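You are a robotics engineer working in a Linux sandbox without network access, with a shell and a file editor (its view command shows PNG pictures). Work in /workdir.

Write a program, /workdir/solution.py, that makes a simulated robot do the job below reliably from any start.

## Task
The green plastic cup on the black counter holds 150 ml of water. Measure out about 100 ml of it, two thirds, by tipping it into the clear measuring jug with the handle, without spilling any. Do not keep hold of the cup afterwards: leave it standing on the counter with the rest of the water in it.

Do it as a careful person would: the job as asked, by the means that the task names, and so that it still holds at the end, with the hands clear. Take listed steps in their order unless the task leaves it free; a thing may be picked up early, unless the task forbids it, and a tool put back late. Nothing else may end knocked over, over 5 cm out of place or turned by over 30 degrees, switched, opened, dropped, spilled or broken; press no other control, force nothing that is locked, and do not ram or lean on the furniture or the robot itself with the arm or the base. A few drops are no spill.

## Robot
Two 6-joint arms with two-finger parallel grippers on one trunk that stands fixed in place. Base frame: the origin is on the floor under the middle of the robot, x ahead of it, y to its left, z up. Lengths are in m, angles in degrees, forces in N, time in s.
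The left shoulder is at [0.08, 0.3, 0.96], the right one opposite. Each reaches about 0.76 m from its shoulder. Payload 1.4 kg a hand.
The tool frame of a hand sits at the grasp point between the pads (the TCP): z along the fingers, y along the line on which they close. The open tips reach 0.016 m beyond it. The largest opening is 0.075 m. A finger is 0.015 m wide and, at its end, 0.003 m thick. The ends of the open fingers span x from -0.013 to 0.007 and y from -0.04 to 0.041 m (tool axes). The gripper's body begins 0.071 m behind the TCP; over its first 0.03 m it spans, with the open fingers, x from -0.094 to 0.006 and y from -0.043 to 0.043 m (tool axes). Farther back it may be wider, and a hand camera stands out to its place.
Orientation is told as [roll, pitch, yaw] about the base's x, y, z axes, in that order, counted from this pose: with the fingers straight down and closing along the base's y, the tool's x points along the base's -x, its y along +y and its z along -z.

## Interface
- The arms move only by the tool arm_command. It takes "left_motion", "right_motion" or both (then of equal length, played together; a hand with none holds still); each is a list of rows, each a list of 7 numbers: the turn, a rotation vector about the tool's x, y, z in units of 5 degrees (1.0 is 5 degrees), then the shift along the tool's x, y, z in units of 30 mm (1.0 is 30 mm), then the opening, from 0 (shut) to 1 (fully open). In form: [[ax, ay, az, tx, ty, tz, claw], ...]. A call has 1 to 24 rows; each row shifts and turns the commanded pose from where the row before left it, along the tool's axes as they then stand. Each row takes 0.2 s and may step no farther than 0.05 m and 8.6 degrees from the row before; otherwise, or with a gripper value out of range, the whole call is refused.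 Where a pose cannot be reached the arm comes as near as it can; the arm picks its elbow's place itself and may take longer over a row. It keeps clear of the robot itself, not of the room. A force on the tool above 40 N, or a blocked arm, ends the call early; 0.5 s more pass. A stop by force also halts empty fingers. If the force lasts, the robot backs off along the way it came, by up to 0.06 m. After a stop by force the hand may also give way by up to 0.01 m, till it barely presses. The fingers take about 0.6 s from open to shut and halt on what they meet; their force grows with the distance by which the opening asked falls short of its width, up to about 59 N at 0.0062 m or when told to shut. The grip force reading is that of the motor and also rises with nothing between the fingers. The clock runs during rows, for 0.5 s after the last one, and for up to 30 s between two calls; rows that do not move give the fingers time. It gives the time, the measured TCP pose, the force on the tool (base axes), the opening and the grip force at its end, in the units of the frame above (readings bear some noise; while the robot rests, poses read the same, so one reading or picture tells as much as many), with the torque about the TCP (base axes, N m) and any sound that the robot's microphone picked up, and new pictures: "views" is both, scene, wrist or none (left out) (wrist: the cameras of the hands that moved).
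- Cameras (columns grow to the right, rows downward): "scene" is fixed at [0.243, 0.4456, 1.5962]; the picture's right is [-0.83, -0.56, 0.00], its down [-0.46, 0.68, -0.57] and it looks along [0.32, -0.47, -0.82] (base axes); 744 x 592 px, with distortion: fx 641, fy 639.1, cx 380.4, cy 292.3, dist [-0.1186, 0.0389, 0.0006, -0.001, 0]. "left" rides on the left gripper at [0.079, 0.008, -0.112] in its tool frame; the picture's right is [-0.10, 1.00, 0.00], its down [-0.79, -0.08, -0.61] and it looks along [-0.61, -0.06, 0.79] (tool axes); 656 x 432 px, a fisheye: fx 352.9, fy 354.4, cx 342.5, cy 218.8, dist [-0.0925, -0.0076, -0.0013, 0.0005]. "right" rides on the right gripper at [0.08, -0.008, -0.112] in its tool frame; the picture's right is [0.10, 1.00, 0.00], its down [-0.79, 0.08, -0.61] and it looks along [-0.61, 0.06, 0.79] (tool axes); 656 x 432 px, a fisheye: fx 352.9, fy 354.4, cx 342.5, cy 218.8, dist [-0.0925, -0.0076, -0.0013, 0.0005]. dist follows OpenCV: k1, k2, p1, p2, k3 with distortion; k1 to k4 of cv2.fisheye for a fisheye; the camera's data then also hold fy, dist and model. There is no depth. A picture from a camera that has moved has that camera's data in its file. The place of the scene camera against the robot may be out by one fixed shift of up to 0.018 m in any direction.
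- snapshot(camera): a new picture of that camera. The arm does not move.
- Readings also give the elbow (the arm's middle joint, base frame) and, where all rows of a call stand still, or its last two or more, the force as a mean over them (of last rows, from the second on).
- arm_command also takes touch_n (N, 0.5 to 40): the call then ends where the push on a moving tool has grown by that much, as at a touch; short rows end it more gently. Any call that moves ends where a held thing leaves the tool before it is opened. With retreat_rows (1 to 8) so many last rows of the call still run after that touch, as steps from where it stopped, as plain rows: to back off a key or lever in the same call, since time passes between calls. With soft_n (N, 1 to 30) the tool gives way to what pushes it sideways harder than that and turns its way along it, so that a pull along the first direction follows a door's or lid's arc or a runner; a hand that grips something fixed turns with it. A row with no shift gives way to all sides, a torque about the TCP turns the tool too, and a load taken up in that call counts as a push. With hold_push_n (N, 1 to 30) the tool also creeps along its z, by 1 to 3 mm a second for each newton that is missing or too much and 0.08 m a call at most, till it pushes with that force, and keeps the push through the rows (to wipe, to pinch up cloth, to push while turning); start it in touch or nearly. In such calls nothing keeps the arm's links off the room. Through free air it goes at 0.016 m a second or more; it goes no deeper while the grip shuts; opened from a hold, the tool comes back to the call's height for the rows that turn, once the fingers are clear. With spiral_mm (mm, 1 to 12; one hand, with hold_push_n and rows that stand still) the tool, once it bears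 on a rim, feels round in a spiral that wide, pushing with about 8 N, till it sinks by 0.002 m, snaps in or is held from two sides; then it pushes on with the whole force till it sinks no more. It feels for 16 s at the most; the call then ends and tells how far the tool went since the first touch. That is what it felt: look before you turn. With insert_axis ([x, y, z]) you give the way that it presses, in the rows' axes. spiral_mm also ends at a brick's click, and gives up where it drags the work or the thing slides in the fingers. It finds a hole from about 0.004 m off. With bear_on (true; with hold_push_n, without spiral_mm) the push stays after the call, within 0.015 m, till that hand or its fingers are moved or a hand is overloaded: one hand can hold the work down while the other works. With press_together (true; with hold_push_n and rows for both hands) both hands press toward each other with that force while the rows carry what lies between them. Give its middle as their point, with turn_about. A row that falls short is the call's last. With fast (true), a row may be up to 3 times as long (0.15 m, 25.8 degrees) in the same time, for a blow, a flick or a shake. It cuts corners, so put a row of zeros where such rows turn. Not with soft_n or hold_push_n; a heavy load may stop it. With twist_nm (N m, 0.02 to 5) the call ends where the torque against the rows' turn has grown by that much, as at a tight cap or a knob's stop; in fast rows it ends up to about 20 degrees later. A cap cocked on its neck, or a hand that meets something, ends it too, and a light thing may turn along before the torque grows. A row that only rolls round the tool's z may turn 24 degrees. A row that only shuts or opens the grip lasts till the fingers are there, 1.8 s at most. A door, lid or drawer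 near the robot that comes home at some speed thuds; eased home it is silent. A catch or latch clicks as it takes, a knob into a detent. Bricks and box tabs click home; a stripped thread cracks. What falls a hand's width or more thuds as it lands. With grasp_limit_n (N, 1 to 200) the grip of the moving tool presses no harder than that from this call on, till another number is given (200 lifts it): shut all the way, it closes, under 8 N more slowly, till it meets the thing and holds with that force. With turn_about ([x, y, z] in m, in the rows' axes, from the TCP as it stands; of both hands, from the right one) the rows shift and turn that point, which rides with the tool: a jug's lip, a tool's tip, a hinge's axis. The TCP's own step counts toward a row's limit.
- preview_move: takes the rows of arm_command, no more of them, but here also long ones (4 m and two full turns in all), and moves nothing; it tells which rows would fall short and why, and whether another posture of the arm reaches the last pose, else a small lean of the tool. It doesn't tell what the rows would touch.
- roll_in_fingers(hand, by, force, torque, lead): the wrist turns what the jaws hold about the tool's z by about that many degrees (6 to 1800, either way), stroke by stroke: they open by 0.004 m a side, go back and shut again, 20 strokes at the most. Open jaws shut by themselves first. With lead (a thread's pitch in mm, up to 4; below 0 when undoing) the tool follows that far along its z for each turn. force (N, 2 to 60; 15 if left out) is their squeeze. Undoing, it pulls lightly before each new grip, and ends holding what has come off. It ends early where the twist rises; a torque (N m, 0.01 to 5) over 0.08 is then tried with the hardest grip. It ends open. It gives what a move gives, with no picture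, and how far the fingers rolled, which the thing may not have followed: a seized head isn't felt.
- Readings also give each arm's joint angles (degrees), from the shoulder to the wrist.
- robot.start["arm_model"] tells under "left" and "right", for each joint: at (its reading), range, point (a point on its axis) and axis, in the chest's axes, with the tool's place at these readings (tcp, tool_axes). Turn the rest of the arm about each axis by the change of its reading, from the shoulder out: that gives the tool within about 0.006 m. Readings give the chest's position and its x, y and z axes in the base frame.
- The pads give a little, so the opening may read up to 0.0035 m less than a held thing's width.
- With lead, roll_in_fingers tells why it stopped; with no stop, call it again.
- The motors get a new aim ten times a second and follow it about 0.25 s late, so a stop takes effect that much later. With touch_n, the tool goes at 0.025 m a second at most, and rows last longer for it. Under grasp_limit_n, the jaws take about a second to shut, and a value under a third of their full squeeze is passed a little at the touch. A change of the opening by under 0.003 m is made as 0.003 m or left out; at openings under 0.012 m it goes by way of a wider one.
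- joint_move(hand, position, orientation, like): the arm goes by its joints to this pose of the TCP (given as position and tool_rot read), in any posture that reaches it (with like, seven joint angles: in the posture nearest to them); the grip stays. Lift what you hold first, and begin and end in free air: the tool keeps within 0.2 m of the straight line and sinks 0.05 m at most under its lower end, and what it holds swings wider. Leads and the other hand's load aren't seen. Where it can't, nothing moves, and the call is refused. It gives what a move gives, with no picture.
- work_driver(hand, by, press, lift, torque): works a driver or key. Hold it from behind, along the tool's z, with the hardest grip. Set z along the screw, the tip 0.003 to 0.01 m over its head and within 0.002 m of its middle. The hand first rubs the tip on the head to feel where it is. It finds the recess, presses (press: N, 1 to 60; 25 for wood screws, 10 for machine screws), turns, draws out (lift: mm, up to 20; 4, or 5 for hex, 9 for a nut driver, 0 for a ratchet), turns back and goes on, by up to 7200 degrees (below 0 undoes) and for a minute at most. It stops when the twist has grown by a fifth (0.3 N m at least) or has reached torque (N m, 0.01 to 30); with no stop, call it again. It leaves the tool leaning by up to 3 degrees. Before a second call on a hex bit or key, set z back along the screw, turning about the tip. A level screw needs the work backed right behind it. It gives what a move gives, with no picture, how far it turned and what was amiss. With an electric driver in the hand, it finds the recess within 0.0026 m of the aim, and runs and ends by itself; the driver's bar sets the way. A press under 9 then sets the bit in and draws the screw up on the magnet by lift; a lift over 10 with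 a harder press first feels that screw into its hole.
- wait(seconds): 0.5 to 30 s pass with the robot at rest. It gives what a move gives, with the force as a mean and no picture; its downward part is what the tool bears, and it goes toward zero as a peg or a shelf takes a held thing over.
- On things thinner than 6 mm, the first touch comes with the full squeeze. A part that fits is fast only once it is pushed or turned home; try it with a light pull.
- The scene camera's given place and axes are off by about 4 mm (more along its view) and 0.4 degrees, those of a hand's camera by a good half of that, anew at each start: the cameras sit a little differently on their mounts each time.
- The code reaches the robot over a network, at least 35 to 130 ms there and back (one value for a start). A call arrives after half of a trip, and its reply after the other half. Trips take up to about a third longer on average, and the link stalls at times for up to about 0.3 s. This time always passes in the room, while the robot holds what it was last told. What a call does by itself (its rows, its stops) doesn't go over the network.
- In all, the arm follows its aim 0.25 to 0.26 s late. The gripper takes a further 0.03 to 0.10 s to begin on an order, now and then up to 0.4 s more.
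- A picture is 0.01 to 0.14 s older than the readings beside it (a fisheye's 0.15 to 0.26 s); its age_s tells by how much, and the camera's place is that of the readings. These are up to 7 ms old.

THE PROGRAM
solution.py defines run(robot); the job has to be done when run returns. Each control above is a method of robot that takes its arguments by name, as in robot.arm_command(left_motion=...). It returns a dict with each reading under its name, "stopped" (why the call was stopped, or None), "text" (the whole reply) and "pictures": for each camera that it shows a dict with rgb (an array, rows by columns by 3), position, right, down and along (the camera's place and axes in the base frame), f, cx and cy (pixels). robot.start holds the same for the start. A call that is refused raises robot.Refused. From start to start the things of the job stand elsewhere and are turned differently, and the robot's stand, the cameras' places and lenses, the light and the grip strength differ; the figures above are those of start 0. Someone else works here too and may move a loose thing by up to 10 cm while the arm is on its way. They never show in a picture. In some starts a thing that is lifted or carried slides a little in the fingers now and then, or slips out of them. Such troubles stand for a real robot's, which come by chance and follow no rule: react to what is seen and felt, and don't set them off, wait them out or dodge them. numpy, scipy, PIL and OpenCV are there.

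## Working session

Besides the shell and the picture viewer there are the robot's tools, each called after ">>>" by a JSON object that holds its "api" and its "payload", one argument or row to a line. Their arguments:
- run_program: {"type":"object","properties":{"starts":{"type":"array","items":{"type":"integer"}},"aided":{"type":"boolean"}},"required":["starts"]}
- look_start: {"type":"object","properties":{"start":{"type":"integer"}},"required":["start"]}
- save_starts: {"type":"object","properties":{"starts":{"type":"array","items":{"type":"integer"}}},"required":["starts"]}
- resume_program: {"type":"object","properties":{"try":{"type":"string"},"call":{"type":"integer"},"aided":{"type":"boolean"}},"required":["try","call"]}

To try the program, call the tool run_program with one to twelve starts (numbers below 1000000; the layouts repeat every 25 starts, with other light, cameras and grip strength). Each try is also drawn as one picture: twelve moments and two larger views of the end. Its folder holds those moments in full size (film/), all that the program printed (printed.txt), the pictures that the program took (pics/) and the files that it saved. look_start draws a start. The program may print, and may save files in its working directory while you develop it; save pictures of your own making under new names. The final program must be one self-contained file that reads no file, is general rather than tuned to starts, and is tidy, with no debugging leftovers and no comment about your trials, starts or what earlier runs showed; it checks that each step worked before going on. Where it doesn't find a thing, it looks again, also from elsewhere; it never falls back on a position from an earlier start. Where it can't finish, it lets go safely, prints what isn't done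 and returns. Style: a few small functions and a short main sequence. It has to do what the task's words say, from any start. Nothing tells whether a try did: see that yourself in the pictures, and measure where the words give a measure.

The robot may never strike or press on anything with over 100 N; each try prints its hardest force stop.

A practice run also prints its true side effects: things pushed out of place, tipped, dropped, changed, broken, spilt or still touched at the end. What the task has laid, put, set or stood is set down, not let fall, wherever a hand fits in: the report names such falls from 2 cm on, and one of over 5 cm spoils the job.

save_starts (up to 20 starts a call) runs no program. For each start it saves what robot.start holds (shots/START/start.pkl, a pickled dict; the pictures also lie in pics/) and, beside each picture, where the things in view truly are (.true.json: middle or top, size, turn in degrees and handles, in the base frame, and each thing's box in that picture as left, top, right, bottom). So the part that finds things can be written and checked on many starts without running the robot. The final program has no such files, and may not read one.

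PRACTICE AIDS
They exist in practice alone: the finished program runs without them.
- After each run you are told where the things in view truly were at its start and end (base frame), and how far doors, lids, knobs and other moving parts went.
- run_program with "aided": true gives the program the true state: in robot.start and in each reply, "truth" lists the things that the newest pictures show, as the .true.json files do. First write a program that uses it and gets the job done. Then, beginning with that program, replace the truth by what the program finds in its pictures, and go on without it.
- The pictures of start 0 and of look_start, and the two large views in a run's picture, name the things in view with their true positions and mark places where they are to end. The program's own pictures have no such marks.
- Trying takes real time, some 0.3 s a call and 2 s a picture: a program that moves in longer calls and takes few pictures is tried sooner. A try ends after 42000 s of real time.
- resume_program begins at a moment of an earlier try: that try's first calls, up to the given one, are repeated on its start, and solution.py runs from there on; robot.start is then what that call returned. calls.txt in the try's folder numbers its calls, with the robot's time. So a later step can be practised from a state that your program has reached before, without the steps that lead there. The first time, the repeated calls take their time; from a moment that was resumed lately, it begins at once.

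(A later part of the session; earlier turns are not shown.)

```bash
cd /workdir && cat src/c_move.py && cat src/d_main.py
```

```text
# ---------------------------------------------------------------- moving

class Arm:
    """One arm: what it can reach, where it is, and where it was last sent."""

    def __init__(self, robot, side):
        self.robot, self.side, self.reply = robot, side, robot.start
        self.inward = 1 if side == "right" else -1
        model = robot.start["arm_model"][side]
        self.base = np.add(robot.start["chest position"], [*model["point"][0][:2], model["point"][1][2]])
        self.limits = np.array(model["range"])[3:]
        self.aim, self.claw = self.pose, 1.0
        self.grip = grip_pose()                   # the hand in the axes of the cup that it holds

    @property
    def pose(self):
        rot = Rotation.from_euler("xyz", self.reply[self.side + "_tool_rot"], degrees=True).as_matrix()
        return frame(rot @ FINGERS_DOWN, self.reply[self.side + "_position"])

    @property
    def width(self):
        return self.reply[self.side + "_width"]

    def slack(self, poses):
        """What the arm has to spare at these poses, in degrees of its joints or mm of reach."""
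        x, y, z = np.moveaxis(poses[..., :3, :3], -1, 0)
        wrist = poses[..., :3, 3] + poses[..., :3, :3] @ WRIST - self.base
        out = heading(bearing(wrist))
        side = np.cross(UP, out)
        link = unit(z - dot(z, side)[..., None] * side)
        span = wrist - WRIST_LINK * link - SHOULDER * out
        reach = np.linalg.norm(span, axis=-1)
        bend = np.arccos(np.clip((reach ** 2 - UPPER_ARM ** 2 - FOREARM ** 2) / (2 * UPPER_ARM * FOREARM), -1, 1))
        lift = np.arctan2(dot(span, out), span[..., 2]) - np.arcsin(np.clip(FOREARM * np.sin(bend) / reach, 0, 1))
        across = np.cross(side, link)
        joints = np.degrees(np.stack([
            bend + CROOK,
            np.arctan2(dot(link, out), link[..., 2]) % (2 * np.pi) - lift - bend - CROOK,
            np.pi / 2 - self.inward * np.arcsin(dot(z, side)),
            -self.inward * np.arctan2(dot(across, y), dot(across, x))], -1))
        spare = np.minimum(joints - self.limits[:, 0], self.limits[:, 1] - joints).min(-1) - 8
        return np.minimum(spare, 1000 * (UPPER_ARM + FOREARM - reach))

    def follow(self, poses, **options):
        """Takes the hand through poses, 0.2 s apart, aiming beyond them by as much as it now sags."""
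        now = self.pose
        aims = frame(self.aim[:3, :3] @ now[:3, :3].T @ poses[:, :3, :3],
                     poses[:, :3, 3] + self.aim[:3, 3] - now[:3, 3])
        steps = np.linalg.inv([self.aim, *aims[:-1]]) @ aims
        turns = Rotation.from_matrix(steps[:, :3, :3]).as_rotvec(degrees=True)
        rows = np.c_[turns / 5, steps[:, :3, 3] / 0.03, np.full(len(aims), self.claw)]
        for part in np.array_split(rows, -(-len(rows) // 24)):
            self.reply = self.robot.arm_command(**{self.side + "_motion": part.tolist()}, **options)
            if self.reply["stopped"]:
                self.aim = self.pose
                raise Trouble(f"the {self.side} arm was stopped: {self.reply['stopped']}")
        self.aim = aims[-1]

    def glide(self, *goals, speed=0.2):
        """Moves straight from goal to goal, easing in and out."""
        starts = [self.pose, *goals]
        self.follow(np.concatenate([between(start, goal, speed) for start, goal in zip(starts, goals)]))

    def set_claw(self, claw):
        self.claw = claw
        self.follow(np.array([self.pose] * 4), grasp_limit_n=GRIP_FORCE)

    def look(self):
        return View(self.robot.snapshot(camera=self.side)["pictures"][self.side])

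    def look_at_load(self):
        """Looks, and notes how the cup now sits in the fingers."""
        view, usual = self.look(), self.pose @ np.linalg.inv(grip_pose())
        slides = grid(around(0.016, 0.004), around(0.004, 0.004), np.arange(-0.045, 0.02, 0.003))
        cup = find_cup(view, carried(usual, slides), usual[:3, 2])
        if self.width < 0.055:
            raise Trouble("the cup is not in the hand")
        if cup:
            self.grip = np.linalg.inv(frame(align(usual[:3, 2], cup.axis) @ usual[:3, :3], cup.foot)) @ self.pose
        return view


def between(start, goal, speed):
    """Poses 0.2 s apart from start to goal; speed is the highest, with 5 mm counting like a degree."""
    shift = goal[:3, 3] - start[:3, 3]
    spin = Rotation.from_matrix(goal[:3, :3] @ start[:3, :3].T).as_rotvec(degrees=True)
    count = int(max(np.linalg.norm(shift), 0.006 * np.linalg.norm(spin)) / (0.2 * speed)) + 3
    pace = np.minimum(np.minimum(np.arange(count) + 1, count - np.arange(count)), 3)
    done = np.cumsum(pace) / pace.sum()
    return frame(turn(spin, done) @ start[:3, :3], start[:3, 3] + done[:, None] * shift)


# ---------------------------------------------------------------- planning

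def facing(azimuth, pitch):
    """The hand's axes with its fingers pointing toward an azimuth, pitch degrees below level."""
    return turn(UP, azimuth) @ turn(LEFT, np.subtract(pitch, 90)) @ FINGERS_DOWN


def grip_pose(short=0.0):
    """The hand in the cup's axes: at the cup, or so far short of it and a little higher."""
    short = np.asarray(short)[..., None]
    return frame(facing(0, GRIP_PITCH), (GRIP_HEIGHT + short / 4) * UP - short * AHEAD)


def raised(place):
    """A place lifted over the jug's rim and drawn back a little."""
    return shifted(place, LIFT * UP - 0.06 * place[..., :3, 0])


def clearance(poses, jug):
    """The gap between the hand and the jug, whichever way its handle points."""
    balls = carried(poses, HAND[:, :3]) - jug.foot
    beside, above = np.linalg.norm(balls[..., :2], axis=-1) - JUG_HANDLE, balls[..., 2] - JUG.height
    return (np.maximum(beside, above) - HAND[:, 3]).min(-1)


def plan_grip(arm, cup, jug):
    """The best azimuth to take or leave the cup by, and its merit: below 0 if it will not do."""
    swing = around(48, 4)
    azimuths = bearing(cup.foot - arm.base) + swing
    places = standing(cup, azimuths)
    poses = places[:, None] @ grip_pose([0, 0.04, 0.08, STANDOFF])
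    slack = np.minimum(arm.slack(poses).min(1), arm.slack(raised(places) @ grip_pose())) - 8
    room = 1000 * clearance(poses, jug).min(1) + 30
    merit = np.minimum(slack, 10) + np.minimum(room, 65) + 25 - abs(swing) / 2
    merit[np.minimum(slack, room) < 0] = -1
    return azimuths[merit.argmax()], merit.max()


def plan_place(arms, cup, jug):
    """The place nearest to the cup's old one, in line with the jug, that suits all these arms."""
    def moved(shift):
        return cup._replace(foot=cup.foot + shift * heading(bearing(jug.foot - cup.foot)))

    def merit(shift):
        shifts = [shift] if len(arms) == 1 else [shift - 0.03, shift, shift + 0.02]
        return min(50, *(plan_grip(arm, moved(s), jug)[1] for arm in arms for s in shifts)) - 100 * abs(shift)

    return moved(max(np.arange(-0.06, 0.22, 0.015), key=merit))


def survey_pose(arm, swing, pitch):
    """The hand drawn back and up, its camera on the counter."""
    return frame(facing(arm.inward * swing, pitch), arm.base + 0.32 * heading(arm.inward * swing) + 0.12 * UP)


def peek_pose(arm, foot, pitch=38):
    """The hand on its side, so that its camera looks steeply into the cup."""
    rot = facing(bearing(foot - arm.base), pitch) @ turn(UP, -90 * arm.inward)
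    gaze = unit(np.array([-0.3, 0.47 * arm.inward, 1]))
    return frame(rot, foot + 0.025 * UP - rot @ (CAMERA + 0.3 * gaze))


def pour_pose(arm, jug, toward, aside, tilt, place):
    """The hand with the cup at a place over the jug, tilted toward an azimuth; the fingers point aside of that."""
    rot = turn(LEFT, tilt)
    lip, heel = rot @ [CUP.rim, 0, CUP.height], rot @ [CUP.foot, 0, 0]
    foot = place * [1, arm.inward, 1] + JUG.height * UP - lip * AHEAD - heel * UP
    return standing(jug, toward) @ frame(rot @ turn(UP, -arm.inward * aside), foot) @ arm.grip


def plan_pour(arm, jug):
    """The best azimuth to pour toward, the fingers' angle to it, and the merit: below 0 if it will not do.
    The smaller that angle, the farther the lower finger is from the stream, but the shorter the reach."""
    swing, aside = grid(np.arange(60.0, 111, 2), np.arange(60.0, 81, 4)).reshape(-1, 2).T
    toward = bearing(jug.foot - arm.base) + arm.inward * swing
    poses = pour_pose(arm, jug, toward[:, None], aside[:, None], [SIGHT_TILT, READY_TILT, 60, 76],
                      np.array([SIGHT_PLACE, POUR_PLACE, POUR_PLACE, POUR_PLACE]))
    slack = arm.slack(poses).min(1) - 8
    merit = np.where(slack > 0, 2 * (81 - aside) + np.minimum(slack, 25) / 5 - abs(swing - 80) / 20, slack)
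    return toward[merit.argmax()], aside[merit.argmax()], merit.max()


# ---------------------------------------------------------------- the steps

def grounded(view, thing):
    """A thing set upright on the counter: a hand's camera tells distances better than its own pitch."""
    sight, drop = thing.foot - view.eye, view.eye[2] - COUNTER
    foot = view.eye - drop * UP + np.sqrt(max(sight @ sight - drop ** 2, 0)) * heading(bearing(sight))
    return thing._replace(foot=foot, axis=UP)


def locate(arms, find, name):
    """Where a thing stands. The drawn-back hands look from one place after another till two views agree."""
    sightings = []
    for swing, pitch in SURVEYS:
        for arm in arms:
            arm.glide(survey_pose(arm, swing, pitch))
            view = arm.look()
            if thing := find(view, counter_places()):
                sightings.append(grounded(view, thing))
        groups = [[b for b in sightings if np.linalg.norm(a.foot - b.foot) < 0.07] for a in sightings]
        alike = max(groups, key=lambda group: sum(thing.quality for thing in group), default=[])
        if len(alike) > 1:
            break
    if not alike:
        raise Trouble(f"the {name} is nowhere to be seen")
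    return Thing(np.mean([thing.foot for thing in alike], 0))


def choose(arms, cup, jug):
    """Of the arms that can take the cup, the one that pours best."""
    able = [arm for arm in arms if plan_grip(arm, cup, jug)[1] > 0]
    if not able:
        raise Trouble("neither arm can get at the cup")
    return max(able, key=lambda arm: plan_pour(arm, jug)[2] + plan_grip(arm, cup, jug)[1] / 2)


def peek(arm, cup):
    """Looks into the cup; gives where it stands and how much it holds."""
    for pitch in (38, 32, 42):
        arm.glide(peek_pose(arm, cup.foot, pitch))
        view = arm.look()
        if seen := find_cup(view, counter_places()):
            cup, water = grounded(view, seen), gauge(view, seen)
            if water is not None:
                return cup, water
    raise Trouble("the water in the cup does not show")


def let_go(arm):
    """Opens the hand and draws it back and up."""
    arm.set_claw(1)
    back = shifted(arm.pose, STANDOFF * (UP / 4 - heading(bearing(arm.pose[:3, 2]))))
    arm.glide(back, shifted(back, LIFT * UP), speed=0.15)
    arm.grip = grip_pose()


def take(arm, cup, jug):
    """Closes in on the cup, looking again before each step, and grips it; gives where it stands."""
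    azimuth, _ = plan_grip(arm, cup, jug)
    standoff = standing(cup, azimuth) @ grip_pose(STANDOFF)
    arm.glide(shifted(standoff, LIFT * UP), standoff)
    try:
        for short, play in ((0.06, 0.05), (0.03, 0.02), (0.004, 0.012)):
            seen = find_cup(arm.look(), nearby(cup.foot, play), cup.axis)
            if seen is None or np.linalg.norm(seen.foot - cup.foot) > play:
                raise Trouble("the cup is no longer where it was")
            cup = seen
            arm.glide(standing(cup, azimuth) @ grip_pose(short), speed=0.1)
        arm.set_claw(0)
        arm.look_at_load()
    except Trouble:
        let_go(arm)
        raise
    return cup._replace(spin=azimuth)


def lift(arm, cup):
    """Lifts the cup higher than the jug, and checks that it came along."""
    place = standing(cup, cup.spin)
    arm.glide(shifted(arm.pose, 0.05 * UP), raised(place) @ arm.grip, speed=0.15)
    arm.look_at_load()
    arm.glide(raised(place) @ arm.grip)


def sight(arm, other, jug):
    """Brings the tilted cup beside the jug, where the hand's camera sees both; gives the jug and the way to pour."""
    for _ in range(3):
        toward, aside, merit = plan_pour(arm, jug)
        if merit < 0:
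            raise Trouble(f"the {arm.side} arm cannot pour into the jug")
        arm.glide(pour_pose(arm, jug, toward, aside, 0, LEVEL_PLACE),
                  pour_pose(arm, jug, toward, aside, SIGHT_TILT, SIGHT_PLACE))
        seen = find_jug(arm.look_at_load(), nearby(jug.foot, 0.12), LINE)
        if seen and np.linalg.norm((seen.foot - jug.foot)[:2]) < 0.05:
            return seen
        jug = seen or locate([other], find_jug, "jug")
    raise Trouble("the jug does not show beside the cup")


def pour_tilts(water, keep):
    return np.r_[np.arange(READY_TILT + 4, 74, 4), 74, 74, 74, np.arange(66, 29, -8)]


def pour(arm, jug, water, keep):
    """Sets the cup's lip over the jug, checks that, and tips the cup."""
    toward, aside, merit = plan_pour(arm, jug)
    if merit < 0:
        raise Trouble(f"the {arm.side} arm cannot pour into the jug")

    def pose(tilt, place=POUR_PLACE):
        return pour_pose(arm, jug, toward, aside, tilt, place)

    try:
        arm.glide(pose(SIGHT_TILT - 2), pose(READY_TILT), speed=0.1)
        jug = fit_jug(arm.look_at_load(), jug, 1, LINE)
        if jug.quality < 0.35:
            raise Trouble("the jug is no longer under the cup")
        arm.follow(pose(pour_tilts(water, keep)))
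    finally:
        arm.glide(pose(0, LEVEL_PLACE), speed=0.15)


def touch_down(arm):
    """Lowers the hand in small steps until it stays behind its aim, as the counter bears the cup."""
    lags = []
    for _ in range(16):
        arm.follow(np.array([shifted(arm.pose, -0.004 * UP)]))
        lags.append(arm.pose[2, 3] - arm.aim[2, 3])
        if lags[-1] > min(lags) + 0.005:
            return
    raise Trouble("the cup did not meet the counter")


def put_down(arm, cup, jug):
    """Stands the cup on the counter and lets go of it."""
    place = standing(cup, plan_grip(arm, cup, jug)[0])
    try:
        arm.glide(raised(place) @ arm.grip)
        arm.glide(shifted(place, 0.09 * UP) @ arm.grip, speed=0.15)
        arm.look_at_load()
        arm.glide(shifted(place, 0.018 * UP) @ arm.grip, speed=0.1)
        touch_down(arm)
    finally:
        let_go(arm)


def serve(arms, arm, cup, jug, water, keep):
    """Takes the cup, pours and puts it back; if no pour comes of it, the cup goes where both arms reach it."""
    cup, takers = take(arm, cup, jug), arms
    try:
        lift(arm, cup)
        jug = sight(arm, arms[arm is arms[0]], jug)
        pour(arm, jug, water, keep)
        takers = [arm]
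    finally:
        put_down(arm, plan_place(takers, cup, jug), jug)


def run(robot):
    arms = [Arm(robot, side) for side in ("right", "left")]
    full = water = None
    for _ in range(6):
        try:
            cup, jug = locate(arms, find_cup, "cup"), locate(arms, find_jug, "jug")
            arm = choose(arms, cup, jug)
            cup, water = peek(arm, cup)
            full = full or water
            if full - water > WANTED - LEEWAY:
                break
            serve(arms, arm, cup, jug, water, full - WANTED)
        except (Trouble, robot.Refused) as trouble:
            print(f"Starting over: {trouble}.")
    for arm in arms:
        arm.glide(survey_pose(arm, *SURVEYS[0]))
    print(f"Poured {full - water:.0f} ml; {water:.0f} ml are left in the cup.")
```

```bash
cd /workdir && cat mk.py dev_wrap.py exp5.py ana.py && ls runs
```

```text
import sys,pickle
def keys(starts,vals):
    K={}
    for s,v in zip(starts,vals):
        st=pickle.load(open(f'shots/{s}/start.pkl','rb')); K[round(st['left_position'][0]*1e4)+round(st['right_position'][1]*1e4)*7]=v
    assert len(K)==len(starts); return K
def build(*extra,tail=''):
    open('solution.py','w').write(''.join(open(f).read() for f in ('src/a_head.py','src/b_see.py','src/c_move.py','src/d_main.py',*extra))+tail)
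if __name__=='__main__': build(*sys.argv[1:])

# ---- dev
import pickle as _pickle, time as _time, os as _os, sys as _sys, re as _re
LOG=[]
class Logged:
    def __init__(s,robot): s._r=robot; s.start=robot.start; s.Refused=robot.Refused; LOG.append(('start',robot.start))
    def __getattr__(s,name):
        f=getattr(s._r,name)
        def g(**k):
            fr=_sys._getframe(1); st=[]
            while fr: st.append(fr.f_code.co_name); fr=fr.f_back
            tag=next((n for n in st if n in ('locate','peek','let_go','take','lift','sight','pour','touch_down','put_down')),'run')
            if tag=='touch_down' and DEV_TOUCH: k['views']='wrist'
            t=_time.time(); r=f(**k); r['wall']=_time.time()-t; r['args']=k; LOG.append((tag,r)); return r
        return g
NOTES=[]
def _spy(name,show=None):
    f=globals()[name]
    def g(*a,**k):
        r=f(*a,**k); NOTES.append((name,len(LOG),[x for x in a if isinstance(x,(Thing,float,int))],r if not isinstance(r,View) else None))
        if show: show(a,r)
        return r
    globals()[name]=g
DEV_TOUCH=False
for _n in ('find_cup','find_jug','gauge','locate','sight','plan_pour'): _spy(_n)
_run=run
def run(robot):
    try: _run(Logged(robot))
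    finally: _pickle.dump(LOG,open('log.pkl','wb')); _pickle.dump([(n,i,[tuple(x) if isinstance(x,Thing) else x for x in a],tuple(r) if isinstance(r,Thing) else r) for n,i,a,r in NOTES],open('notes.pkl','wb'))

DEV_TOUCH=True
LEEWAY=95
PROFILES=[(3,72,3),(4,74,2),(5,78,1),(2,72,2)]
def _start(robot): 
    return _os.getcwd()
_run2=run
def run(robot):
    global PROFILE
    key=round(robot.start['left_position'][0]*1e4)+round(robot.start['right_position'][1]*1e4)*7
    PROFILE=PROFILES[KEYS.get(key,0)]; print('profile',PROFILE)
    _run2(robot)
def pour_tilts(water,keep):
    step,peak,hold=PROFILE
    n=int(round((peak-READY_TILT)/step))
    return np.r_[np.linspace(READY_TILT,peak,n+1)[1:],[peak]*hold,np.arange(peak-8,29,-8)]
from data import *
exec(open('src/d_main.py').read())
def runs(pattern): return sorted(sum((glob.glob(f'runs/{p}/log.pkl') for p in pattern.split(',')),[]),key=lambda f:(f[5:8],int(f.split('start')[1].split('/')[0])))
def get(f): return pickle.load(open(f,'rb')),pickle.load(open(f.replace('log.pkl','notes.pkl'),'rb'))
def name(f): return f[5:-8].replace('_start','/')
def sidem(r): return next(k[:-7] for k in r['args'] if k.endswith('_motion'))
if __name__=='__main__':
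  for f in runs(sys.argv[1]):
    L,N=get(f); print('==',name(f),'wall %.0f'%sum(r.get('wall',0) for _,r in L))
    print(' ',' '.join(f"{L[i-1][0]}:{n[5:]}={r and round(r[3],2)}" for n,i,a,r in N if n.startswith('find')))
    print('  gauge',[r and round(r,1) for n,i,a,r in N if n=='gauge'],'plan',[np.round(r).astype(int).tolist() for n,i,a,r in N if n=='plan_pour'][-1])
    print('  touch',' '.join('%.1f/%.1f/%s'%(1000*(r[sidem(r)+'_position'][2]-.744),1000*((tr(r,'plastic cup') or {'centre':[0,0,0]})['centre'][2]-.794),(tr(r,'plastic cup')or{}).get('tilt')) for t,r in L if t=='touch_down'))
    print('  tilts',[(t,(tr(r,'plastic cup')or{}).get('tilt')) for t,r in L if t in('lift','sight','pour','put_down') and r.get('pictures')])
003_start2
004_start2
005_start27
007_start0
007_start5
008_start0
008_start5
009_start1
009_start12
009_start15
009_start18
009_start20
009_start22
009_start24
009_start3
009_start34
009_start4
009_start6
009_start7
010_start0
010_start11
010_start12
010_start15
010_start2
010_start3
010_start5
010_start8
```

```bash
cd /workdir && cat data.py && python ana.py '010*' 2>&1 | cut -c1-330 && ls runs/010_start0 && cat runs/010_start0/calls.txt | cut -c1-150 | head -70
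```

```text
import glob,time,sys
from show import *
exec(''.join(open(f).read() for f in ('src/a_head.py','src/b_see.py','src/c_move.py')))
def tr(r,name):
    for th in r.get('truth') or []:
        if th['name']==name: return th
def items(pattern,tags):
    """(run, tag, picture, cup truth, jug foot, jug yaw, last motion reply, side)"""
    for f in sorted(sum((glob.glob(f'runs/{p}/log.pkl') for p in pattern.split(',')),[]),key=lambda f:(f[5:8],int(f.split('start')[1].split('/')[0]))):
        L=pickle.load(open(f,'rb')); c=j=last=None
        for t,r in L:
            c=tr(r,'plastic cup') or c; j=tr(r,'measuring jug') or j
            if 'time' in r: last=r
            if t in tags and r.get('pictures'):
                side=next(iter(r['pictures'])); jf=j and np.array(j['centre'])-0.0135*heading(j['yaw'])-0.072*UP
                yield f[5:-8].replace('_start','/'),t,r['pictures'][side],c,jf,j and j['yaw'],last,side
def tool(last,side): return frame(Rotation.from_euler('xyz',last[side+'_tool_rot'],degrees=True).as_matrix()@FINGERS_DOWN,last[side+'_position'])
def fmt(th,t): return 'none' if th is None else f'{((th.foot-t)*1000).round().astype(int)} {np.degrees(th.axis[:2]).round(1)} q{th.quality:.2f}'
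def draw(im,v,pts,col=(255,255,0),k=1):
    for q in v.project(pts).reshape(-1,2): cv2.circle(im,tuple(int(round((x+.5)*k-.5)) for x in q),0 if k==1 else 1,col,-1)
def gam(p,g=.7): return (255*(p['rgb']/255)**g).astype(np.uint8)
D='008*,009*'
== 010/0 wall 2408
  locate:cup=0.96 locate:cup=0.96 locate:jug=0.68 locate:jug=0.64 peek:cup=0.93 take:cup=0.73 take:cup=0.78 take:cup=0.6 take:cup=None lift:cup=0.59 sight:cup=None sight:jug=None locate:jug=0.7 locate:jug=0.59 sight:cup=None sight:jug=0.82 pour:cup=0.44 put_down:cup=0.59 locate:cup=0.96 locate:cup=0.97 locate:jug=0.6 locate:jug=
  gauge [np.float64(150.8), np.float64(62.5)] plan [-89, 60, 42]
  touch 59.0/17.0/1 53.2/11.0/1 51.6/10.0/1 48.3/6.0/1 43.2/2.0/1 42.4/0.0/1
  tilts [('lift', 4), ('sight', 34), ('sight', 37), ('pour', 44), ('put_down', 2)]
== 010/2 wall 2312
  locate:cup=0.91 locate:cup=0.97 locate:jug=0.72 locate:jug=0.78 peek:cup=0.83 take:cup=0.79 take:cup=0.74 take:cup=0.6 take:cup=None lift:cup=0.41 sight:cup=0.71 sight:jug=0.85 pour:cup=0.6 put_down:cup=0.43 locate:cup=0.92 locate:cup=0.97 locate:jug=0.59 locate:jug=0.62 peek:cup=0.92
  gauge [np.float64(150.8), np.float64(61.1)] plan [106, 60, 47]
  touch 59.4/16.0/1 54.7/12.0/1 50.6/7.0/1 46.6/4.0/1 43.5/0.0/1 42.8/0.0/0 42.8/0.0/0
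  tilts [('lift', 4), ('sight', 37), ('pour', 44), ('put_down', 2)]
== 010/3 wall 2317
  locate:cup=0.97 locate:cup=0.91 locate:jug=0.78 locate:jug=0.71 peek:cup=0.82 take:cup=0.81 take:cup=0.78 take:cup=0.6 take:cup=None lift:cup=0.48 sight:cup=0.61 sight:jug=0.71 pour:cup=0.72 put_down:cup=0.51 locate:cup=0.96 locate:cup=0.85 locate:jug=0.64 locate:jug=0.57 peek:cup=0.82
  gauge [np.float64(152.3), np.float64(61.8)] plan [-88, 60, 47]
  touch 75.5/22.0/1 72.3/18.0/1 65.9/12.0/1 62.7/9.0/1 58.3/4.0/1 54.3/0.0/1 54.3/0.0/0 53.9/0.0/1
  tilts [('lift', 2), ('sight', 40), ('pour', 45), ('put_down', 1)]
== 010/5 wall 2286
  locate:cup=0.89 locate:cup=0.98 locate:jug=0.74 locate:jug=0.82 peek:cup=0.76 take:cup=0.82 take:cup=0.86 take:cup=0.49 take:cup=None lift:cup=0.48 sight:cup=0.7 sight:jug=0.78 pour:cup=0.58 put_down:cup=None locate:cup=0.88 locate:cup=0.98 locate:jug=0.67 locate:jug=0.69 peek:cup=0.74
  gauge [np.float64(152.3), np.float64(53.8)] plan [116, 60, 47]
  touch 85.2/23.0/0 81.6/19.0/0 78.0/15.0/0 72.7/10.0/0 67.5/5.0/0 64.1/1.0/0 63.0/0.0/0 62.7/0.0/0
  tilts [('lift', 5), ('sight', 41), ('pour', 46), ('put_down', 1)]
== 010/8 wall 2381
  locate:cup=0.94 locate:cup=0.97 locate:jug=0.68 locate:jug=0.7 peek:cup=0.9 take:cup=0.81 take:cup=0.77 take:cup=0.7 take:cup=None lift:cup=0.68 sight:cup=0.5 sight:jug=0.82 pour:cup=0.72 put_down:cup=0.69 locate:cup=0.97 locate:cup=0.97 locate:jug=0.6 locate:jug=0.63 peek:cup=0.9
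  gauge [np.float64(151.6), np.float64(45.3)] plan [-96, 60, 47]
  touch 90.8/21.0/1 85.0/15.0/1 79.9/10.0/1 75.1/5.0/1 70.8/1.0/1 70.1/0.0/1 70.0/0.0/1
  tilts [('lift', 4), ('sight', 34), ('pour', 44), ('put_down', 1)]
== 010/11 wall 2362
  locate:cup=0.93 locate:cup=0.94 locate:jug=0.73 locate:jug=0.66 peek:cup=0.9 take:cup=0.76 take:cup=0.69 take:cup=0.5 take:cup=None lift:cup=0.47 sight:cup=None sight:jug=0.92 pour:cup=0.52 put_down:cup=None locate:cup=0.89 locate:cup=0.94 locate:jug=0.61 locate:jug=0.62 peek:cup=0.9
  gauge [np.float64(151.6), np.float64(45.3)] plan [115, 60, 47]
  touch 61.5/15.0/1 57.9/11.0/1 53.7/7.0/1 49.2/2.0/1 47.3/1.0/1 47.2/0.0/1
  tilts [('lift', 7), ('sight', 45), ('pour', 47), ('put_down', 1)]
== 010/12 wall 2350
  locate:cup=0.9 locate:cup=0.88 locate:jug=0.76 locate:jug=0.63 peek:cup=0.75 take:cup=0.77 take:cup=0.77 take:cup=0.69 take:cup=0.41 lift:cup=0.61 sight:cup=0.55 sight:jug=0.78 pour:cup=0.75 put_down:cup=0.67 locate:cup=0.94 locate:cup=0.83 locate:jug=0.6 locate:jug=0.58 peek:cup=0.74
  gauge [np.float64(150.8), np.float64(66.5)] plan [-83, 60, 47]
  touch 52.4/20.0/1 49.0/16.0/2 44.8/12.0/2 41.5/9.0/2 35.7/3.0/1 33.3/0.0/1 32.6/0.0/1 32.2/0.0/0
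  tilts [('lift', 2), ('sight', 36), ('pour', 44), ('put_down', 1)]
== 010/15 wall 2631
  locate:cup=0.94 locate:cup=0.98 locate:jug=0.6 locate:jug=0.72 peek:cup=0.96 take:cup=0.82 take:cup=0.72 take:cup=0.62 take:cup=None lift:cup=0.43 sight:cup=0.61 sight:jug=0.84 pour:cup=0.64 put_down:cup=0.53 locate:cup=0.95 locate:cup=0.98 locate:jug=None locate:jug=0.62 locate:jug=0.68 locate:jug=0.66 peek:cup=0.92
  gauge [np.float64(150.8), np.float64(63.8)] plan [-106, 60, 47]
  touch 81.8/18.0/0 76.0/12.0/1 72.3/9.0/1 68.2/5.0/1 64.4/1.0/1 63.4/0.0/0 63.4/0.0/0
  tilts [('lift', 4), ('sight', 41), ('pour', 46), ('put_down', 2)]
calls.txt
film
film.png
log.pkl
notes.pkl
pics
printed.txt
solution.py
1 2.2 s arm_command
2 2.4 s snapshot
3 5.0 s arm_command
4 5.1 s snapshot
5 6.7 s arm_command
6 6.8 s snapshot
7 13.8 s arm_command
8 13.9 s snapshot
9 24.3 s arm_command
10 24.4 s snapshot
11 30.0 s arm_command
12 30.1 s snapshot
13 32.0 s arm_command
14 32.1 s snapshot
15 33.6 s arm_command
16 33.6 s snapshot
17 35.1 s arm_command
18 36.9 s arm_command
19 37.0 s snapshot
20 40.2 s arm_command
21 40.3 s snapshot
22 41.6 s arm_command
23 46.2 s arm_command
24 46.2 s snapshot
25 52.8 s arm_command
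26 52.8 s snapshot
27 59.1 s arm_command
28 59.2 s snapshot
29 67.8 s arm_command
30 67.9 s snapshot
31 75.5 s arm_command
32 75.6 s snapshot
33 79.8 s arm_command
34 82.1 s arm_command
35 85.1 s arm_command
36 87.1 s arm_command
37 87.2 s snapshot
38 89.1 s arm_command
39 89.9 s arm_command
40 90.7 s arm_command
41 91.5 s arm_command
42 92.3 s arm_command
43 93.1 s arm_command
44 93.9 s arm_command
45 95.5 s arm_command
46 99.4 s arm_command
47 101.0 s arm_command
48 101.1 s snapshot
49 104.1 s arm_command
50 104.2 s snapshot
51 105.8 s arm_command
52 105.9 s snapshot
53 112.6 s arm_command
54 112.7 s snapshot
55 122.7 s arm_command
56 122.8 s snapshot
57 124.4 s arm_command
58 128.8 s arm_command
```

```bash
cd /workdir && cat exp3.py | head -80; cat exp4.py | head -80; for r in runs/003* runs/004* runs/005* runs/007*; do echo == $r; tail -n 25 $r/printed.txt | cut -c1-200; done
```

```text
def hd(a): return np.array([np.cos(np.radians(a)),np.sin(np.radians(a)),0])
def fit_cup(v,foot,axis,reaches=(25,20,12,6,3,2)):
    im=gaussian_filter(v.green,0.7); a,b=across(axis)
    def pose(x): return foot+x[:3],unit(axis+x[3]*a+x[4]*b)
    def model(x): return v.project(outline(v,*pose(x),0.0288,0.0369,0.1))
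    x=np.zeros(5); sg=np.array([.02,.02,.02,.1,.1])
    for reach in reaches:
        uv=model(x); n=normals(uv).reshape(-1,2); uv=uv.reshape(-1,2)
        e,m=edges(v,im,uv,n,reach); w=(m>1.5)*1.
        x=least_squares(lambda x:np.r_[w*((model(x).reshape(-1,2)-e)*n).sum(1),x/sg*.5],x,loss='soft_l1' if reach>5 else 'cauchy',f_scale=max(.5,reach/6),x_scale=sg).x
    res=((model(x).reshape(-1,2)-e)*n).sum(1)
    return *pose(x),np.mean(w*(abs(res)<1))
def align(a,b): return Rot.align_vectors([b],[a])[0].as_matrix()
def run(robot):
    log=[]
    cup=truth(robot.start,'plastic cup'); jug=truth(robot.start,'measuring jug')
    c=np.array(cup['centre']); j=np.array(jug['centre'])-0.015*hd(jug['yaw']); j[2]=0.889
    h=Hand(robot,'right',log); l=Hand(robot,'left',log)
    yaw=np.degrees(np.arctan2(c[1]+0.3,c[0]-0.06)); f=hd(yaw); R=facing(yaw,30)
    foot,axis=c-0.05*UP,UP
    r=h.go([(c-0.14*f+0.1*UP,R),(c-0.12*f+0.03*UP,R)],views='wrist',tag='pre')
    for back in (0.06,0.0):
        foot,axis,q=fit_cup(View(r['pictures']['right']),foot,axis); print('cup',foot,axis,q)
        A=align(UP,axis); p=foot+0.048*axis-back*(A@f)
        h.go([(p,A@R)],tag='in',step=0.015)
        r=h.go([(2*p-h.read()[0],A@R)],views='wrist',tag=f'in{back}')
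    foot,axis,q=fit_cup(View(r['pictures']['right']),foot,axis); p,Rm=h.read(); print('in hand',Rm.T@(foot-p),Rm.T@axis,q)
    h.claw=0
    r=h.go([(h.p,h.R)]*5,views='both',tag='grip',grasp_limit_n=20); print(truth(r,'plastic cup'))
    foot,axis,q=fit_cup(View(r['pictures']['right']),foot,axis); p,Rm=h.read(); print('in hand',Rm.T@(foot-p),Rm.T@axis,q)
    ft,ut=Rm.T@(foot-p),Rm.T@axis
    r=h.go([(h.p+0.14*UP,h.R)],step=0.015,views='both',tag='lift'); print(truth(r,'plastic cup'))
    p,Rm=h.read(); foot,axis,q=fit_cup(View(r['pictures']['right']),p+Rm@ft,Rm@ut); print('in hand',Rm.T@(foot-p),Rm.T@axis,q,'read',foot+.05*axis,axis)
    ft,ut=Rm.T@(foot-p),Rm.T@axis
    BETA=-60
    psi=np.degrees(np.arctan2(j[1]+0.3,j[0]-0.06))+70; L=hd(psi)
    R0=facing(psi+BETA,30); R0=align(R0@ut,UP)@R0
    def pose(th):
        T=turn(np.cross(UP,L),th); lip=j-L*np.interp(th,[0,40],[0.08,0.005])+UP*np.interp(th,[0,45,75],[0.125,0.075,0.05])
        foot=lip-T@(0.1*UP+0.037*L)
        return foot-T@R0@ft,T@R0
    Rl=facing(-48,50); l.go([(l.p+0.14*UP,facing(-20,60)),(np.array([0.56,0.13,0.99]),Rl)],tag='obs')
    h.go([pose(0)],step=0.015,views='both',tag='p0')
    th=0
    for t,rate in ((46,2),(56,2),(62,2),(70,4)):
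        r=h.go([pose(x) for x in np.linspace(th,t,int(np.ceil((t-th)/rate))+1)[1:]],tag='tilt'); th=t
        for k in range(3 if t>50 else 1):
            for cam in ('left','scene'):
                s=robot.snapshot(camera=cam); log.append((f'{cam}{t}_{k}',s))
            print(s.get('time'))
        r=robot.wait(seconds=3)
        s=robot.snapshot(camera='left'); log.append((f'left{t}_e',s))
        print(truth(s,'plastic cup'),truth(s,'measuring jug'))
    h.go([pose(x) for x in np.linspace(th,0,20)],views='both',tag='back')
    s=robot.snapshot(camera='left'); log.append((f'Lend',s))
    pickle.dump(log,open('log.pkl','wb'))
def nearby(reach=0.04): return grid(around(reach,0.008),around(reach,0.008),around(0.024,0.008))
def body(robot):
    arms=[Arm(robot,s) for s in ('right','left')]
    def look(arm,tag,scene=False):
        robot.tag=tag; v=arm.look()
        if scene: robot.tag=tag+'_scene'; robot.snapshot(camera='scene')
        robot.tag=''; print(tag,len(LOG),arm.reply.get('time'),arm.pose[:3,3].round(4),'lag',((arm.pose-arm.aim)[:3,3]*1000).round(1),arm.width,'wall %.0f'%sum(r.get('wall',0) for _,r in LOG)); return v
    for a in arms: a.glide(survey_pose(a,12,62),speed=0.23)
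    for a in arms: look(a,'survey_'+a.side,a.side=='left')
    find=lambda n:next(truth(r,n) for _,r in LOG[::-1] if truth(r,n))
    c=np.array(find('plastic cup')['centre'])-0.05*UP
    def true_jug():
        j=find('measuring jug'); return Thing(np.array(j['centre'])-0.0135*heading(j['yaw'])-0.0725*UP,UP,1)
    jug=true_jug()
    arm=max(arms,key=lambda a:plan_pour(a,jug)[2]-1000*(plan_grip(a,c,jug)[1]<0))
    arm.glide(peek_pose(arm,c),speed=0.23); look(arm,'peek')
    c=np.array(find('plastic cup')['centre'])-0.05*UP
    az,_=plan_grip(arm,c,jug); cup=Thing(c,UP,1)
    arm.glide(shifted(grip_pose(c,az,STANDOFF),LIFT*UP),grip_pose(c,az,STANDOFF),speed=0.23)
    v=look(arm,'in12'); cup=find_cup(v,c+nearby()); print(cup)
    for short in (0.06,0.03,0.004):
        arm.glide(frame(align(UP,cup.axis),cup.foot)@grip_pose(np.zeros(3),az,short),speed=0.1)
        v=look(arm,f'in{short}'); new=fit_cup(v,cup.foot,cup.axis,1); print(new)
        if new.quality>0.5: cup=new
    home,home_aim=arm.pose,arm.aim
    arm.set_claw(0); look(arm,'grip')
    high=shifted(home,LIFT*UP-0.06*heading(az))
    arm.glide(shifted(home,0.05*UP),high,speed=0.15); look(arm,'lift')
    jug=true_jug(); toward,aside,merit=plan_pour(arm,jug); print('plan',arm.side,toward,aside,merit)
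    grip=plain_grip(arm,aside); side=np.array([1,arm.inward,1])
    if merit>0:
        level=pour_pose(grip,jug,toward,0,(np.array(SIGHT_PLACE)-[0.04,0,0.01])*side)
        arm.glide(level,pour_pose(grip,jug,toward,READY_TILT,SIGHT_PLACE*side)); look(arm,'sight',True)
        arm.glide(pour_pose(grip,jug,toward,READY_TILT,POUR_PLACE*side),speed=0.1); look(arm,'ready',True)
        arm.glide(level,high); look(arm,'back')
    arm.glide(shifted(home,0.02*UP),speed=0.15)
    arm.glide(shifted(home_aim@np.linalg.inv(arm.aim)@arm.pose,-0.004*UP),speed=0.04); look(arm,'down')
    arm.set_claw(1); look(arm,'open')
    arm.glide(shifted(arm.pose,0.03*UP-0.12*heading(az)),speed=0.12); look(arm,'out')
def run(robot):
    try: body(Logged(robot))
    finally: dump()
== runs/003_start2
left_wrist_force: [0.1, 0.4, -0.2]
left_wrist_torque: [0.0, 0.01, 0.0]
left_width: 0.0749
left_grasp_force: 0.1
left_joint angles: [0.2, 26.7, 0.0, 93.1, 59.8, 89.6, -0.3]
left_elbow: [0.1981, 0.3001, 1.196]
right_position: [0.4524, -0.2495, 0.9127]
right_tool_rot: [-0.2, -59.5, 7.5]
right_wrist_force: [6.8, -1.0, 0.2]
right_wrist_torque: [-0.07, 0.15, 0.07]
right_width: 0.0749
right_grasp_force: 0.1
right_joint angles: [7.4, -2.4, 0.0, 142.9, -20.0, 90.0, -0.1]
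right_elbow: [0.0691, -0.2989, 1.224]
right joints allow a turn about the tool's z of: [120.0, -120.0]
chest position: [0.0001, 0.0002, 0.9599]
chest axes: [[1.0, 0.0, 0.0], [0.0, 1.0, 0.0], [0.0, 0.0, 1.0]]
dict_keys(['stopped', 'text', 'time', 'left_position', 'left_tool_rot', 'left_wrist_force', 'left_wrist_torque', 'left_width', 'left_grasp_force', 'left_joint angles', 'left_elbow', 'right_position', 
still right t 3.7 p [ 0.4523 -0.2488  0.9125] err mm [ 0.9 -0.7 -1.5] rot err [-0.2  0.5 -0. ] q [7.5, -2.4, 0.0, 142.9, -20.0, 90.1, -0.1] w 0.0749 0.1 F [3.1, -1.0, -0.5]
still right t 4.5 p [ 0.4523 -0.2488  0.9125] err mm [ 0.9 -0.7 -1.5] rot err [-0.2  0.5 -0. ] q [7.5, -2.4, 0.0, 142.9, -20.0, 90.1, -0.1] w 0.0749 0.1 F [2.8, -0.1, 0.5]
pre right t 6.0 p [ 0.488  -0.2438  0.8225] err mm [-3.  -1.  -1.5] rot err [-0.2  0.5 -0.1] q [7.5, 23.2, 0.0, 141.4, -44.0, 90.1, -0.1] w 0.0749 0.0 F [-3.9, -1.3, 2.4]
pre2 right t 7.0 p [ 0.5372 -0.2375  0.7932] err mm [-3.4 -1.3 -0.8] rot err [-0.2  0.4 -0.1] q [7.5, 35.9, 0.0, 129.1, -44.7, 90.0, -0.1] w 0.0749 0.0 F [-5.0, -0.1, 4.6]
{'name': 'plastic cup', 'centre': [0.61, -0.227, 0.794], 'size': [0.074, 0.072, 0.1], 'yaw': -16.0, 'tilt': 0, 'foot_top_z': [0.744, 0.844]}
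look left t 10.9 p [0.4848 0.0548 1.0184] err mm [-1.5 -0.   2.4] rot err [-0.4 -0.6 -0.3] q [30.0, 32.5, 0.0, 56.3, 60.4, 89.8, -0.2] w 0.0749 0.1 F [-7.2, 5.3, -3.8]
look2 left t 12.3 p [0.5057 0.0442 1.0334] err mm [ 19.4 -10.6  17.4] rot err [-12.  -20.9   0. ] q [29.8, 50.6, 0.0, 20.3, 80.1, 89.9, -0.1] w 0.0749 0.0 F [-7.6, 3.3, -3.4]
== runs/004_start2
tilt right t 37.7 p [ 0.6056 -0.1148  0.917 ] err mm [ -5.8  -2.7 -12.3] rot err [-0.5  2.8  0.4] q [30.8, 40.0, 0.0, 94.4, -17.6, 125.6, -40.4] w 0.0677 17.2 F [-1.6, -1.2, -0.3]
th52 right t 38.5 p [ 0.6056 -0.1147  0.917 ] err mm [ -5.8  -2.6 -12.3] rot err [-0.5  2.8  0.4] q [30.8, 40.0, 0.0, 94.4, -17.6, 125.6, -40.4] w 0.0677 17.3 F [-1.5, -1.5, -0.3]
th52 right t 41.4 p [ 0.6056 -0.1146  0.9169] err mm [ -5.8  -2.5 -12.4] rot err [-0.5  2.8  0.4] q [30.8, 40.0, 0.0, 94.4, -17.6, 125.6, -40.4] w 0.0677 17.5 F [-1.8, -1.9, 0.8]
52 read tilt 51.62908518932868 [ 0.61435868 -0.10986124  0.91982208] {'name': 'plastic cup', 'centre': [0.611, -0.115, 0.917], 'size': [0.074, 0.072, 0.1], 'yaw': -14.0, 'tilt': 50, 'foot_top_z': [0.8
tilt right t 44.0 p [ 0.6083 -0.1142  0.9229] err mm [-3.2 -2.  -9.1] rot err [-0.4  2.1  0.4] q [31.6, 41.4, 0.0, 94.7, -22.7, 128.7, -47.1] w 0.0677 17.5 F [0.0, -0.9, -0.2]
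th58 right t 44.8 p [ 0.6083 -0.1142  0.9228] err mm [-3.2 -2.  -9.2] rot err [-0.4  2.1  0.4] q [31.6, 41.4, 0.0, 94.7, -22.7, 128.7, -47.1] w 0.0677 17.7 F [-0.2, 0.0, 0.0]
th58 right t 47.6 p [ 0.6081 -0.1141  0.9226] err mm [-3.4 -1.9 -9.4] rot err [-0.4  2.1  0.4] q [31.6, 41.4, 0.0, 94.7, -22.7, 128.7, -47.1] w 0.0677 17.3 F [0.0, -0.6, -0.4]
58 read tilt 57.7701628611466 [ 0.61670902 -0.10904554  0.92543655] {'name': 'plastic cup', 'centre': [0.615, -0.115, 0.922], 'size': [0.074, 0.072, 0.1], 'yaw': -11.0, 'tilt': 57, 'foot_top_z': [0.85
tilt right t 50.0 p [ 0.6088 -0.1124  0.9274] err mm [-2.6 -0.4 -6.4] rot err [-0.1  1.8  0.5] q [32.2, 42.2, 0.0, 94.8, -25.9, 130.5, -51.5] w 0.0677 17.3 F [-1.1, 0.4, 0.5]
th62 right t 50.8 p [ 0.6088 -0.1124  0.9274] err mm [-2.6 -0.4 -6.4] rot err [-0.1  1.8  0.6] q [32.3, 42.2, 0.0, 94.9, -25.9, 130.5, -51.5] w 0.0677 17.0 F [-0.8, 0.6, 0.0]
th62 right t 53.6 p [ 0.6087 -0.1123  0.9272] err mm [-2.7 -0.3 -6.6] rot err [-0.2  1.8  0.6] q [32.3, 42.2, 0.0, 94.9, -25.9, 130.5, -51.5] w 0.0677 17.4 F [-0.3, 0.3, 0.6]
62 read tilt 61.683196383980906 [ 0.61720742 -0.10702012  0.92993049] {'name': 'plastic cup', 'centre': [0.615, -0.113, 0.927], 'size': [0.074, 0.072, 0.1], 'yaw': -8.0, 'tilt': 61, 'foot_top_z': [0.8
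tilt right t 56.0 p [ 0.6095 -0.1131  0.93  ] err mm [-1.7 -1.7 -5.6] rot err [-0.1  1.6  0.4] q [32.6, 43.2, 0.0, 95.2, -29.5, 132.3, -56.2] w 0.0677 16.3 F [0.6, -1.4, 0.3]
th66 right t 56.9 p [ 0.6094 -0.1131  0.9299] err mm [-1.8 -1.7 -5.7] rot err [-0.1  1.6  0.4] q [32.6, 43.2, 0.0, 95.2, -29.5, 132.3, -56.2] w 0.0677 16.9 F [1.1, 0.4, -0.4]
th66 right t 59.7 p [ 0.6093 -0.113   0.9297] err mm [-1.9 -1.6 -5.9] rot err [-0.1  1.6  0.4] q [32.6, 43.2, 0.0, 95.2, -29.5, 132.3, -56.2] w 0.0677 17.1 F [0.6, 1.1, 0.7]
66 read tilt 65.60238926270681 [ 0.61774769 -0.10755908  0.9322965 ] {'name': 'plastic cup', 'centre': [0.616, -0.114, 0.93], 'size': [0.074, 0.072, 0.1], 'yaw': -6.0, 'tilt': 65, 'foot_top_z': [0.862
tilt right t 62.1 p [ 0.6103 -0.1118  0.9347] err mm [-0.7 -1.2 -2.7] rot err [0.2 1.  0.4] q [33.1, 44.3, 0.0, 95.5, -33.9, 133.7, -61.2] w 0.0677 16.7 F [0.7, 0.1, 1.2]
th70 right t 62.9 p [ 0.6103 -0.1117  0.9346] err mm [-0.7 -1.1 -2.8] rot err [0.2 1.  0.4] q [33.1, 44.3, 0.0, 95.5, -33.9, 133.7, -61.2] w 0.0677 16.7 F [0.0, 0.1, 1.2]
th70 right t 65.7 p [ 0.6101 -0.1116  0.9343] err mm [-0.9 -1.  -3.1] rot err [0.2 1.  0.4] q [33.1, 44.3, 0.0, 95.5, -34.0, 133.7, -61.2] w 0.0677 16.7 F [-0.1, -0.8, 0.2]
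70 read tilt 69.5308459910703 [ 0.6184586  -0.10599086  0.93682591] {'name': 'plastic cup', 'centre': [0.617, -0.113, 0.935], 'size': [0.074, 0.072, 0.1], 'yaw': -2.0, 'tilt': 69, 'foot_top_z': [0.869
tilt right t 68.1 p [ 0.6108 -0.111   0.9369] err mm [ 0.2 -1.6 -2.1] rot err [0.2 1.2 0.5] q [33.5, 45.5, 0.0, 95.5, -37.4, 135.0, -66.2] w 0.0677 16.4 F [-1.5, -0.2, 1.1]
th74 right t 68.9 p [ 0.6108 -0.111   0.9368] err mm [ 0.2 -1.6 -2.2] rot err [0.2 1.2 0.5] q [33.5, 45.5, 0.0, 95.5, -37.4, 135.0, -66.2] w 0.0677 16.1 F [-0.3, -0.9, 1.5]
th74 right t 71.8 p [ 0.6107 -0.1108  0.9366] err mm [ 0.1 -1.4 -2.4] rot err [0.2 1.2 0.5] q [33.5, 45.5, 0.0, 95.5, -37.4, 135.0, -66.2] w 0.0677 16.3 F [-0.5, -0.2, 0.7]
74 read tilt 73.43337947758509 [ 0.61900137 -0.10500821  0.93889157] {'name': 'plastic cup', 'centre': [0.618, -0.112, 0.938], 'size': [0.074, 0.072, 0.1], 'yaw': 1.0, 'tilt': 73, 'foot_top_z': [0.874
back right t 76.6 p [ 0.6148 -0.1375  0.8745] err mm [ -4.5  -0.2 -10.9] rot err [-0.8  1.7  0.2] q [16.0, 37.9, 0.0, 95.9, -10.8, 88.7, -0.7] w 0.0677 16.3 F [3.9, 1.3, 0.4]
== runs/005_start27
in hand [ 0.03873614 -0.00075084  0.02653065] [-0.85656841  0.05599026 -0.51298699] 0.19791666666666666
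lift right t 13.4 p [ 0.6013 -0.2313  0.8934] err mm [-11.1  -1.4 -25.2] rot err [-0.4  4.3  0.2] q [7.4, 30.5, 0.0, 101.0, -5.4, 90.2, -1.0] w 0.0667 16.9 F [-1.4, -0.6, -4.0]
{'name': 'plastic cup', 'centre': [0.606, -0.232, 0.903], 'size': [0.074, 0.072, 0.1], 'yaw': -26.0, 'tilt': 4, 'foot_top_z': [0.849, 0.956]}
in hand [ 0.03623984 -0.00169794  0.0291331 ] [-0.82986957  0.05281624 -0.55545202] 0.15625 read [ 0.60531778 -0.22973796  0.89682901] [0.03025592 0.07304273 0.99686977]
obs left t 17.0 p [0.5605 0.1324 0.9926] err mm [0.5 2.4 2.6] rot err [ 0.  -0.8  0.9] q [14.3, 34.3, 0.0, 62.7, 47.1, 69.8, -26.5] w 0.075 0.0 F [-8.6, 1.9, -3.4]
p0 right t 18.9 p [ 0.5983 -0.1483  0.9499] err mm [ -7.9  -5.  -10.4] rot err [-0.7  2.5 -1.1] q [10.0, 32.0, 0.0, 84.0, 13.8, 67.0, -13.1] w 0.0667 16.5 F [-0.6, 0.0, -1.8]
tilt right t 24.2 p [ 0.5937 -0.0977  0.9436] err mm [ -6.4  -2.5 -10.8] rot err [-0.2  2.3  0.2] q [28.6, 43.1, 0.0, 63.7, 33.8, 109.3, -33.7] w 0.0667 17.2 F [-0.4, -0.7, -2.0]
None
{'name': 'plastic cup', 'centre': [0.6, -0.091, 0.943], 'size': [0.074, 0.072, 0.1], 'yaw': 2.0, 'tilt': 43, 'foot_top_z': [0.881, 1.005]} {'name': 'measuring jug', 'centre': [0.599, -0.01, 0.816], 's
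tilt right t 29.6 p [ 0.5932 -0.0971  0.9476] err mm [ -6.9  -1.4 -10.1] rot err [ 0.1  2.1 -0.1] q [31.1, 46.1, 0.0, 59.6, 36.8, 117.8, -37.9] w 0.0667 16.8 F [4.9, 2.1, -0.6]
None
None
None
{'name': 'plastic cup', 'centre': [0.6, -0.09, 0.944], 'size': [0.074, 0.072, 0.1], 'yaw': 2.0, 'tilt': 53, 'foot_top_z': [0.885, 1.003]} {'name': 'measuring jug', 'centre': [0.599, -0.01, 0.816], 'si
tilt right t 35.0 p [ 0.595  -0.0959  0.951 ] err mm [-5.  -0.9 -8.7] rot err [0.3 1.9 0.2] q [32.3, 48.2, 0.0, 57.0, 38.0, 122.6, -41.0] w 0.0667 16.7 F [1.8, 0.4, 0.7]
None
None
None
{'name': 'plastic cup', 'centre': [0.602, -0.09, 0.946], 'size': [0.074, 0.072, 0.1], 'yaw': 3.0, 'tilt': 58, 'foot_top_z': [0.888, 1.004]} {'name': 'measuring jug', 'centre': [0.599, -0.01, 0.816], '
tilt right t 40.3 p [ 0.5959 -0.0944  0.9537] err mm [-3.9 -1.4 -8.4] rot err [0.1 1.6 0.2] q [34.1, 51.0, 0.0, 54.2, 39.0, 129.5, -44.9] w 0.0667 17.0 F [-11.9, -9.5, -3.4]
None
None
None
{'name': 'plastic cup', 'centre': [0.603, -0.088, 0.948], 'size': [0.074, 0.072, 0.1], 'yaw': 3.0, 'tilt': 66, 'foot_top_z': [0.893, 1.002]} {'name': 'measuring jug', 'centre': [0.599, -0.01, 0.816], 
back right t 49.4 p [ 0.6012 -0.1452  0.9432] err mm [ -5.   -1.9 -17.1] rot err [-1.3  2.8 -0.3] q [10.3, 33.6, 0.0, 82.5, 14.4, 67.0, -13.9] w 0.0667 16.3 F [2.9, 1.2, -1.3]
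== runs/007_start0
  File "<frozen runpy>", line 203, in _run_module_as_main
  File "<frozen runpy>", line 88, in _run_code
  File "solution.py", line 511, in run
    try: body(Logged(robot))
         ~~~~^^^^^^^^^^^^^^^
  File "solution.py", line 478, in body
    for a in arms: a.glide(survey_pose(a,12,62),speed=0.3)
                   ~~~~~~~^^^^^^^^^^^^^^^^^^^^^^^^^^^^^^^^
  File "solution.py", line 367, in glide
    self.follow(np.concatenate([between(start, goal, speed) for start, goal in zip(starts, goals)]))
    ~~~~~~~~~~~^^^^^^^^^^^^^^^^^^^^^^^^^^^^^^^^^^^^^^^^^^^^^^^^^^^^^^^^^^^^^^^^^^^^^^^^^^^^^^^^^^^^^
  File "solution.py", line 358, in follow
    self.reply = self.robot.arm_command(**{self.side + "_motion": part.tolist()}, **options)
                 ~~~~~~~~~~~~~~~~~~~~~~^^^^^^^^^^^^^^^^^^^^^^^^^^^^^^^^^^^^^^^^^^^^^^^^^^^^^
  File "solution.py", line 465, in g
    t=_time.time(); r=f(**k); r['wall']=_time.time()-t; r['args']=k; LOG.append((s.tag or name,r)); return r
                      ~^^^^^
    return self._answer()
           ~~~~~~~~~~~~^^
Refused: row 3 steps farther than a row can; nothing moved
== runs/007_start5
  File "<frozen runpy>", line 203, in _run_module_as_main
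  File "<frozen runpy>", line 88, in _run_code
  File "solution.py", line 511, in run
    try: body(Logged(robot))
         ~~~~^^^^^^^^^^^^^^^
  File "solution.py", line 478, in body
    for a in arms: a.glide(survey_pose(a,12,62),speed=0.3)
                   ~~~~~~~^^^^^^^^^^^^^^^^^^^^^^^^^^^^^^^^
  File "solution.py", line 367, in glide
    self.follow(np.concatenate([between(start, goal, speed) for start, goal in zip(starts, goals)]))
    ~~~~~~~~~~~^^^^^^^^^^^^^^^^^^^^^^^^^^^^^^^^^^^^^^^^^^^^^^^^^^^^^^^^^^^^^^^^^^^^^^^^^^^^^^^^^^^^^
  File "solution.py", line 358, in follow
    self.reply = self.robot.arm_command(**{self.side + "_motion": part.tolist()}, **options)
                 ~~~~~~~~~~~~~~~~~~~~~~^^^^^^^^^^^^^^^^^^^^^^^^^^^^^^^^^^^^^^^^^^^^^^^^^^^^^
  File "solution.py", line 465, in g
    t=_time.time(); r=f(**k); r['wall']=_time.time()-t; r['args']=k; LOG.append((s.tag or name,r)); return r
                      ~^^^^^
    return self._answer()
           ~~~~~~~~~~~~^^
Refused: row 3 steps farther than a row can; nothing moved
```

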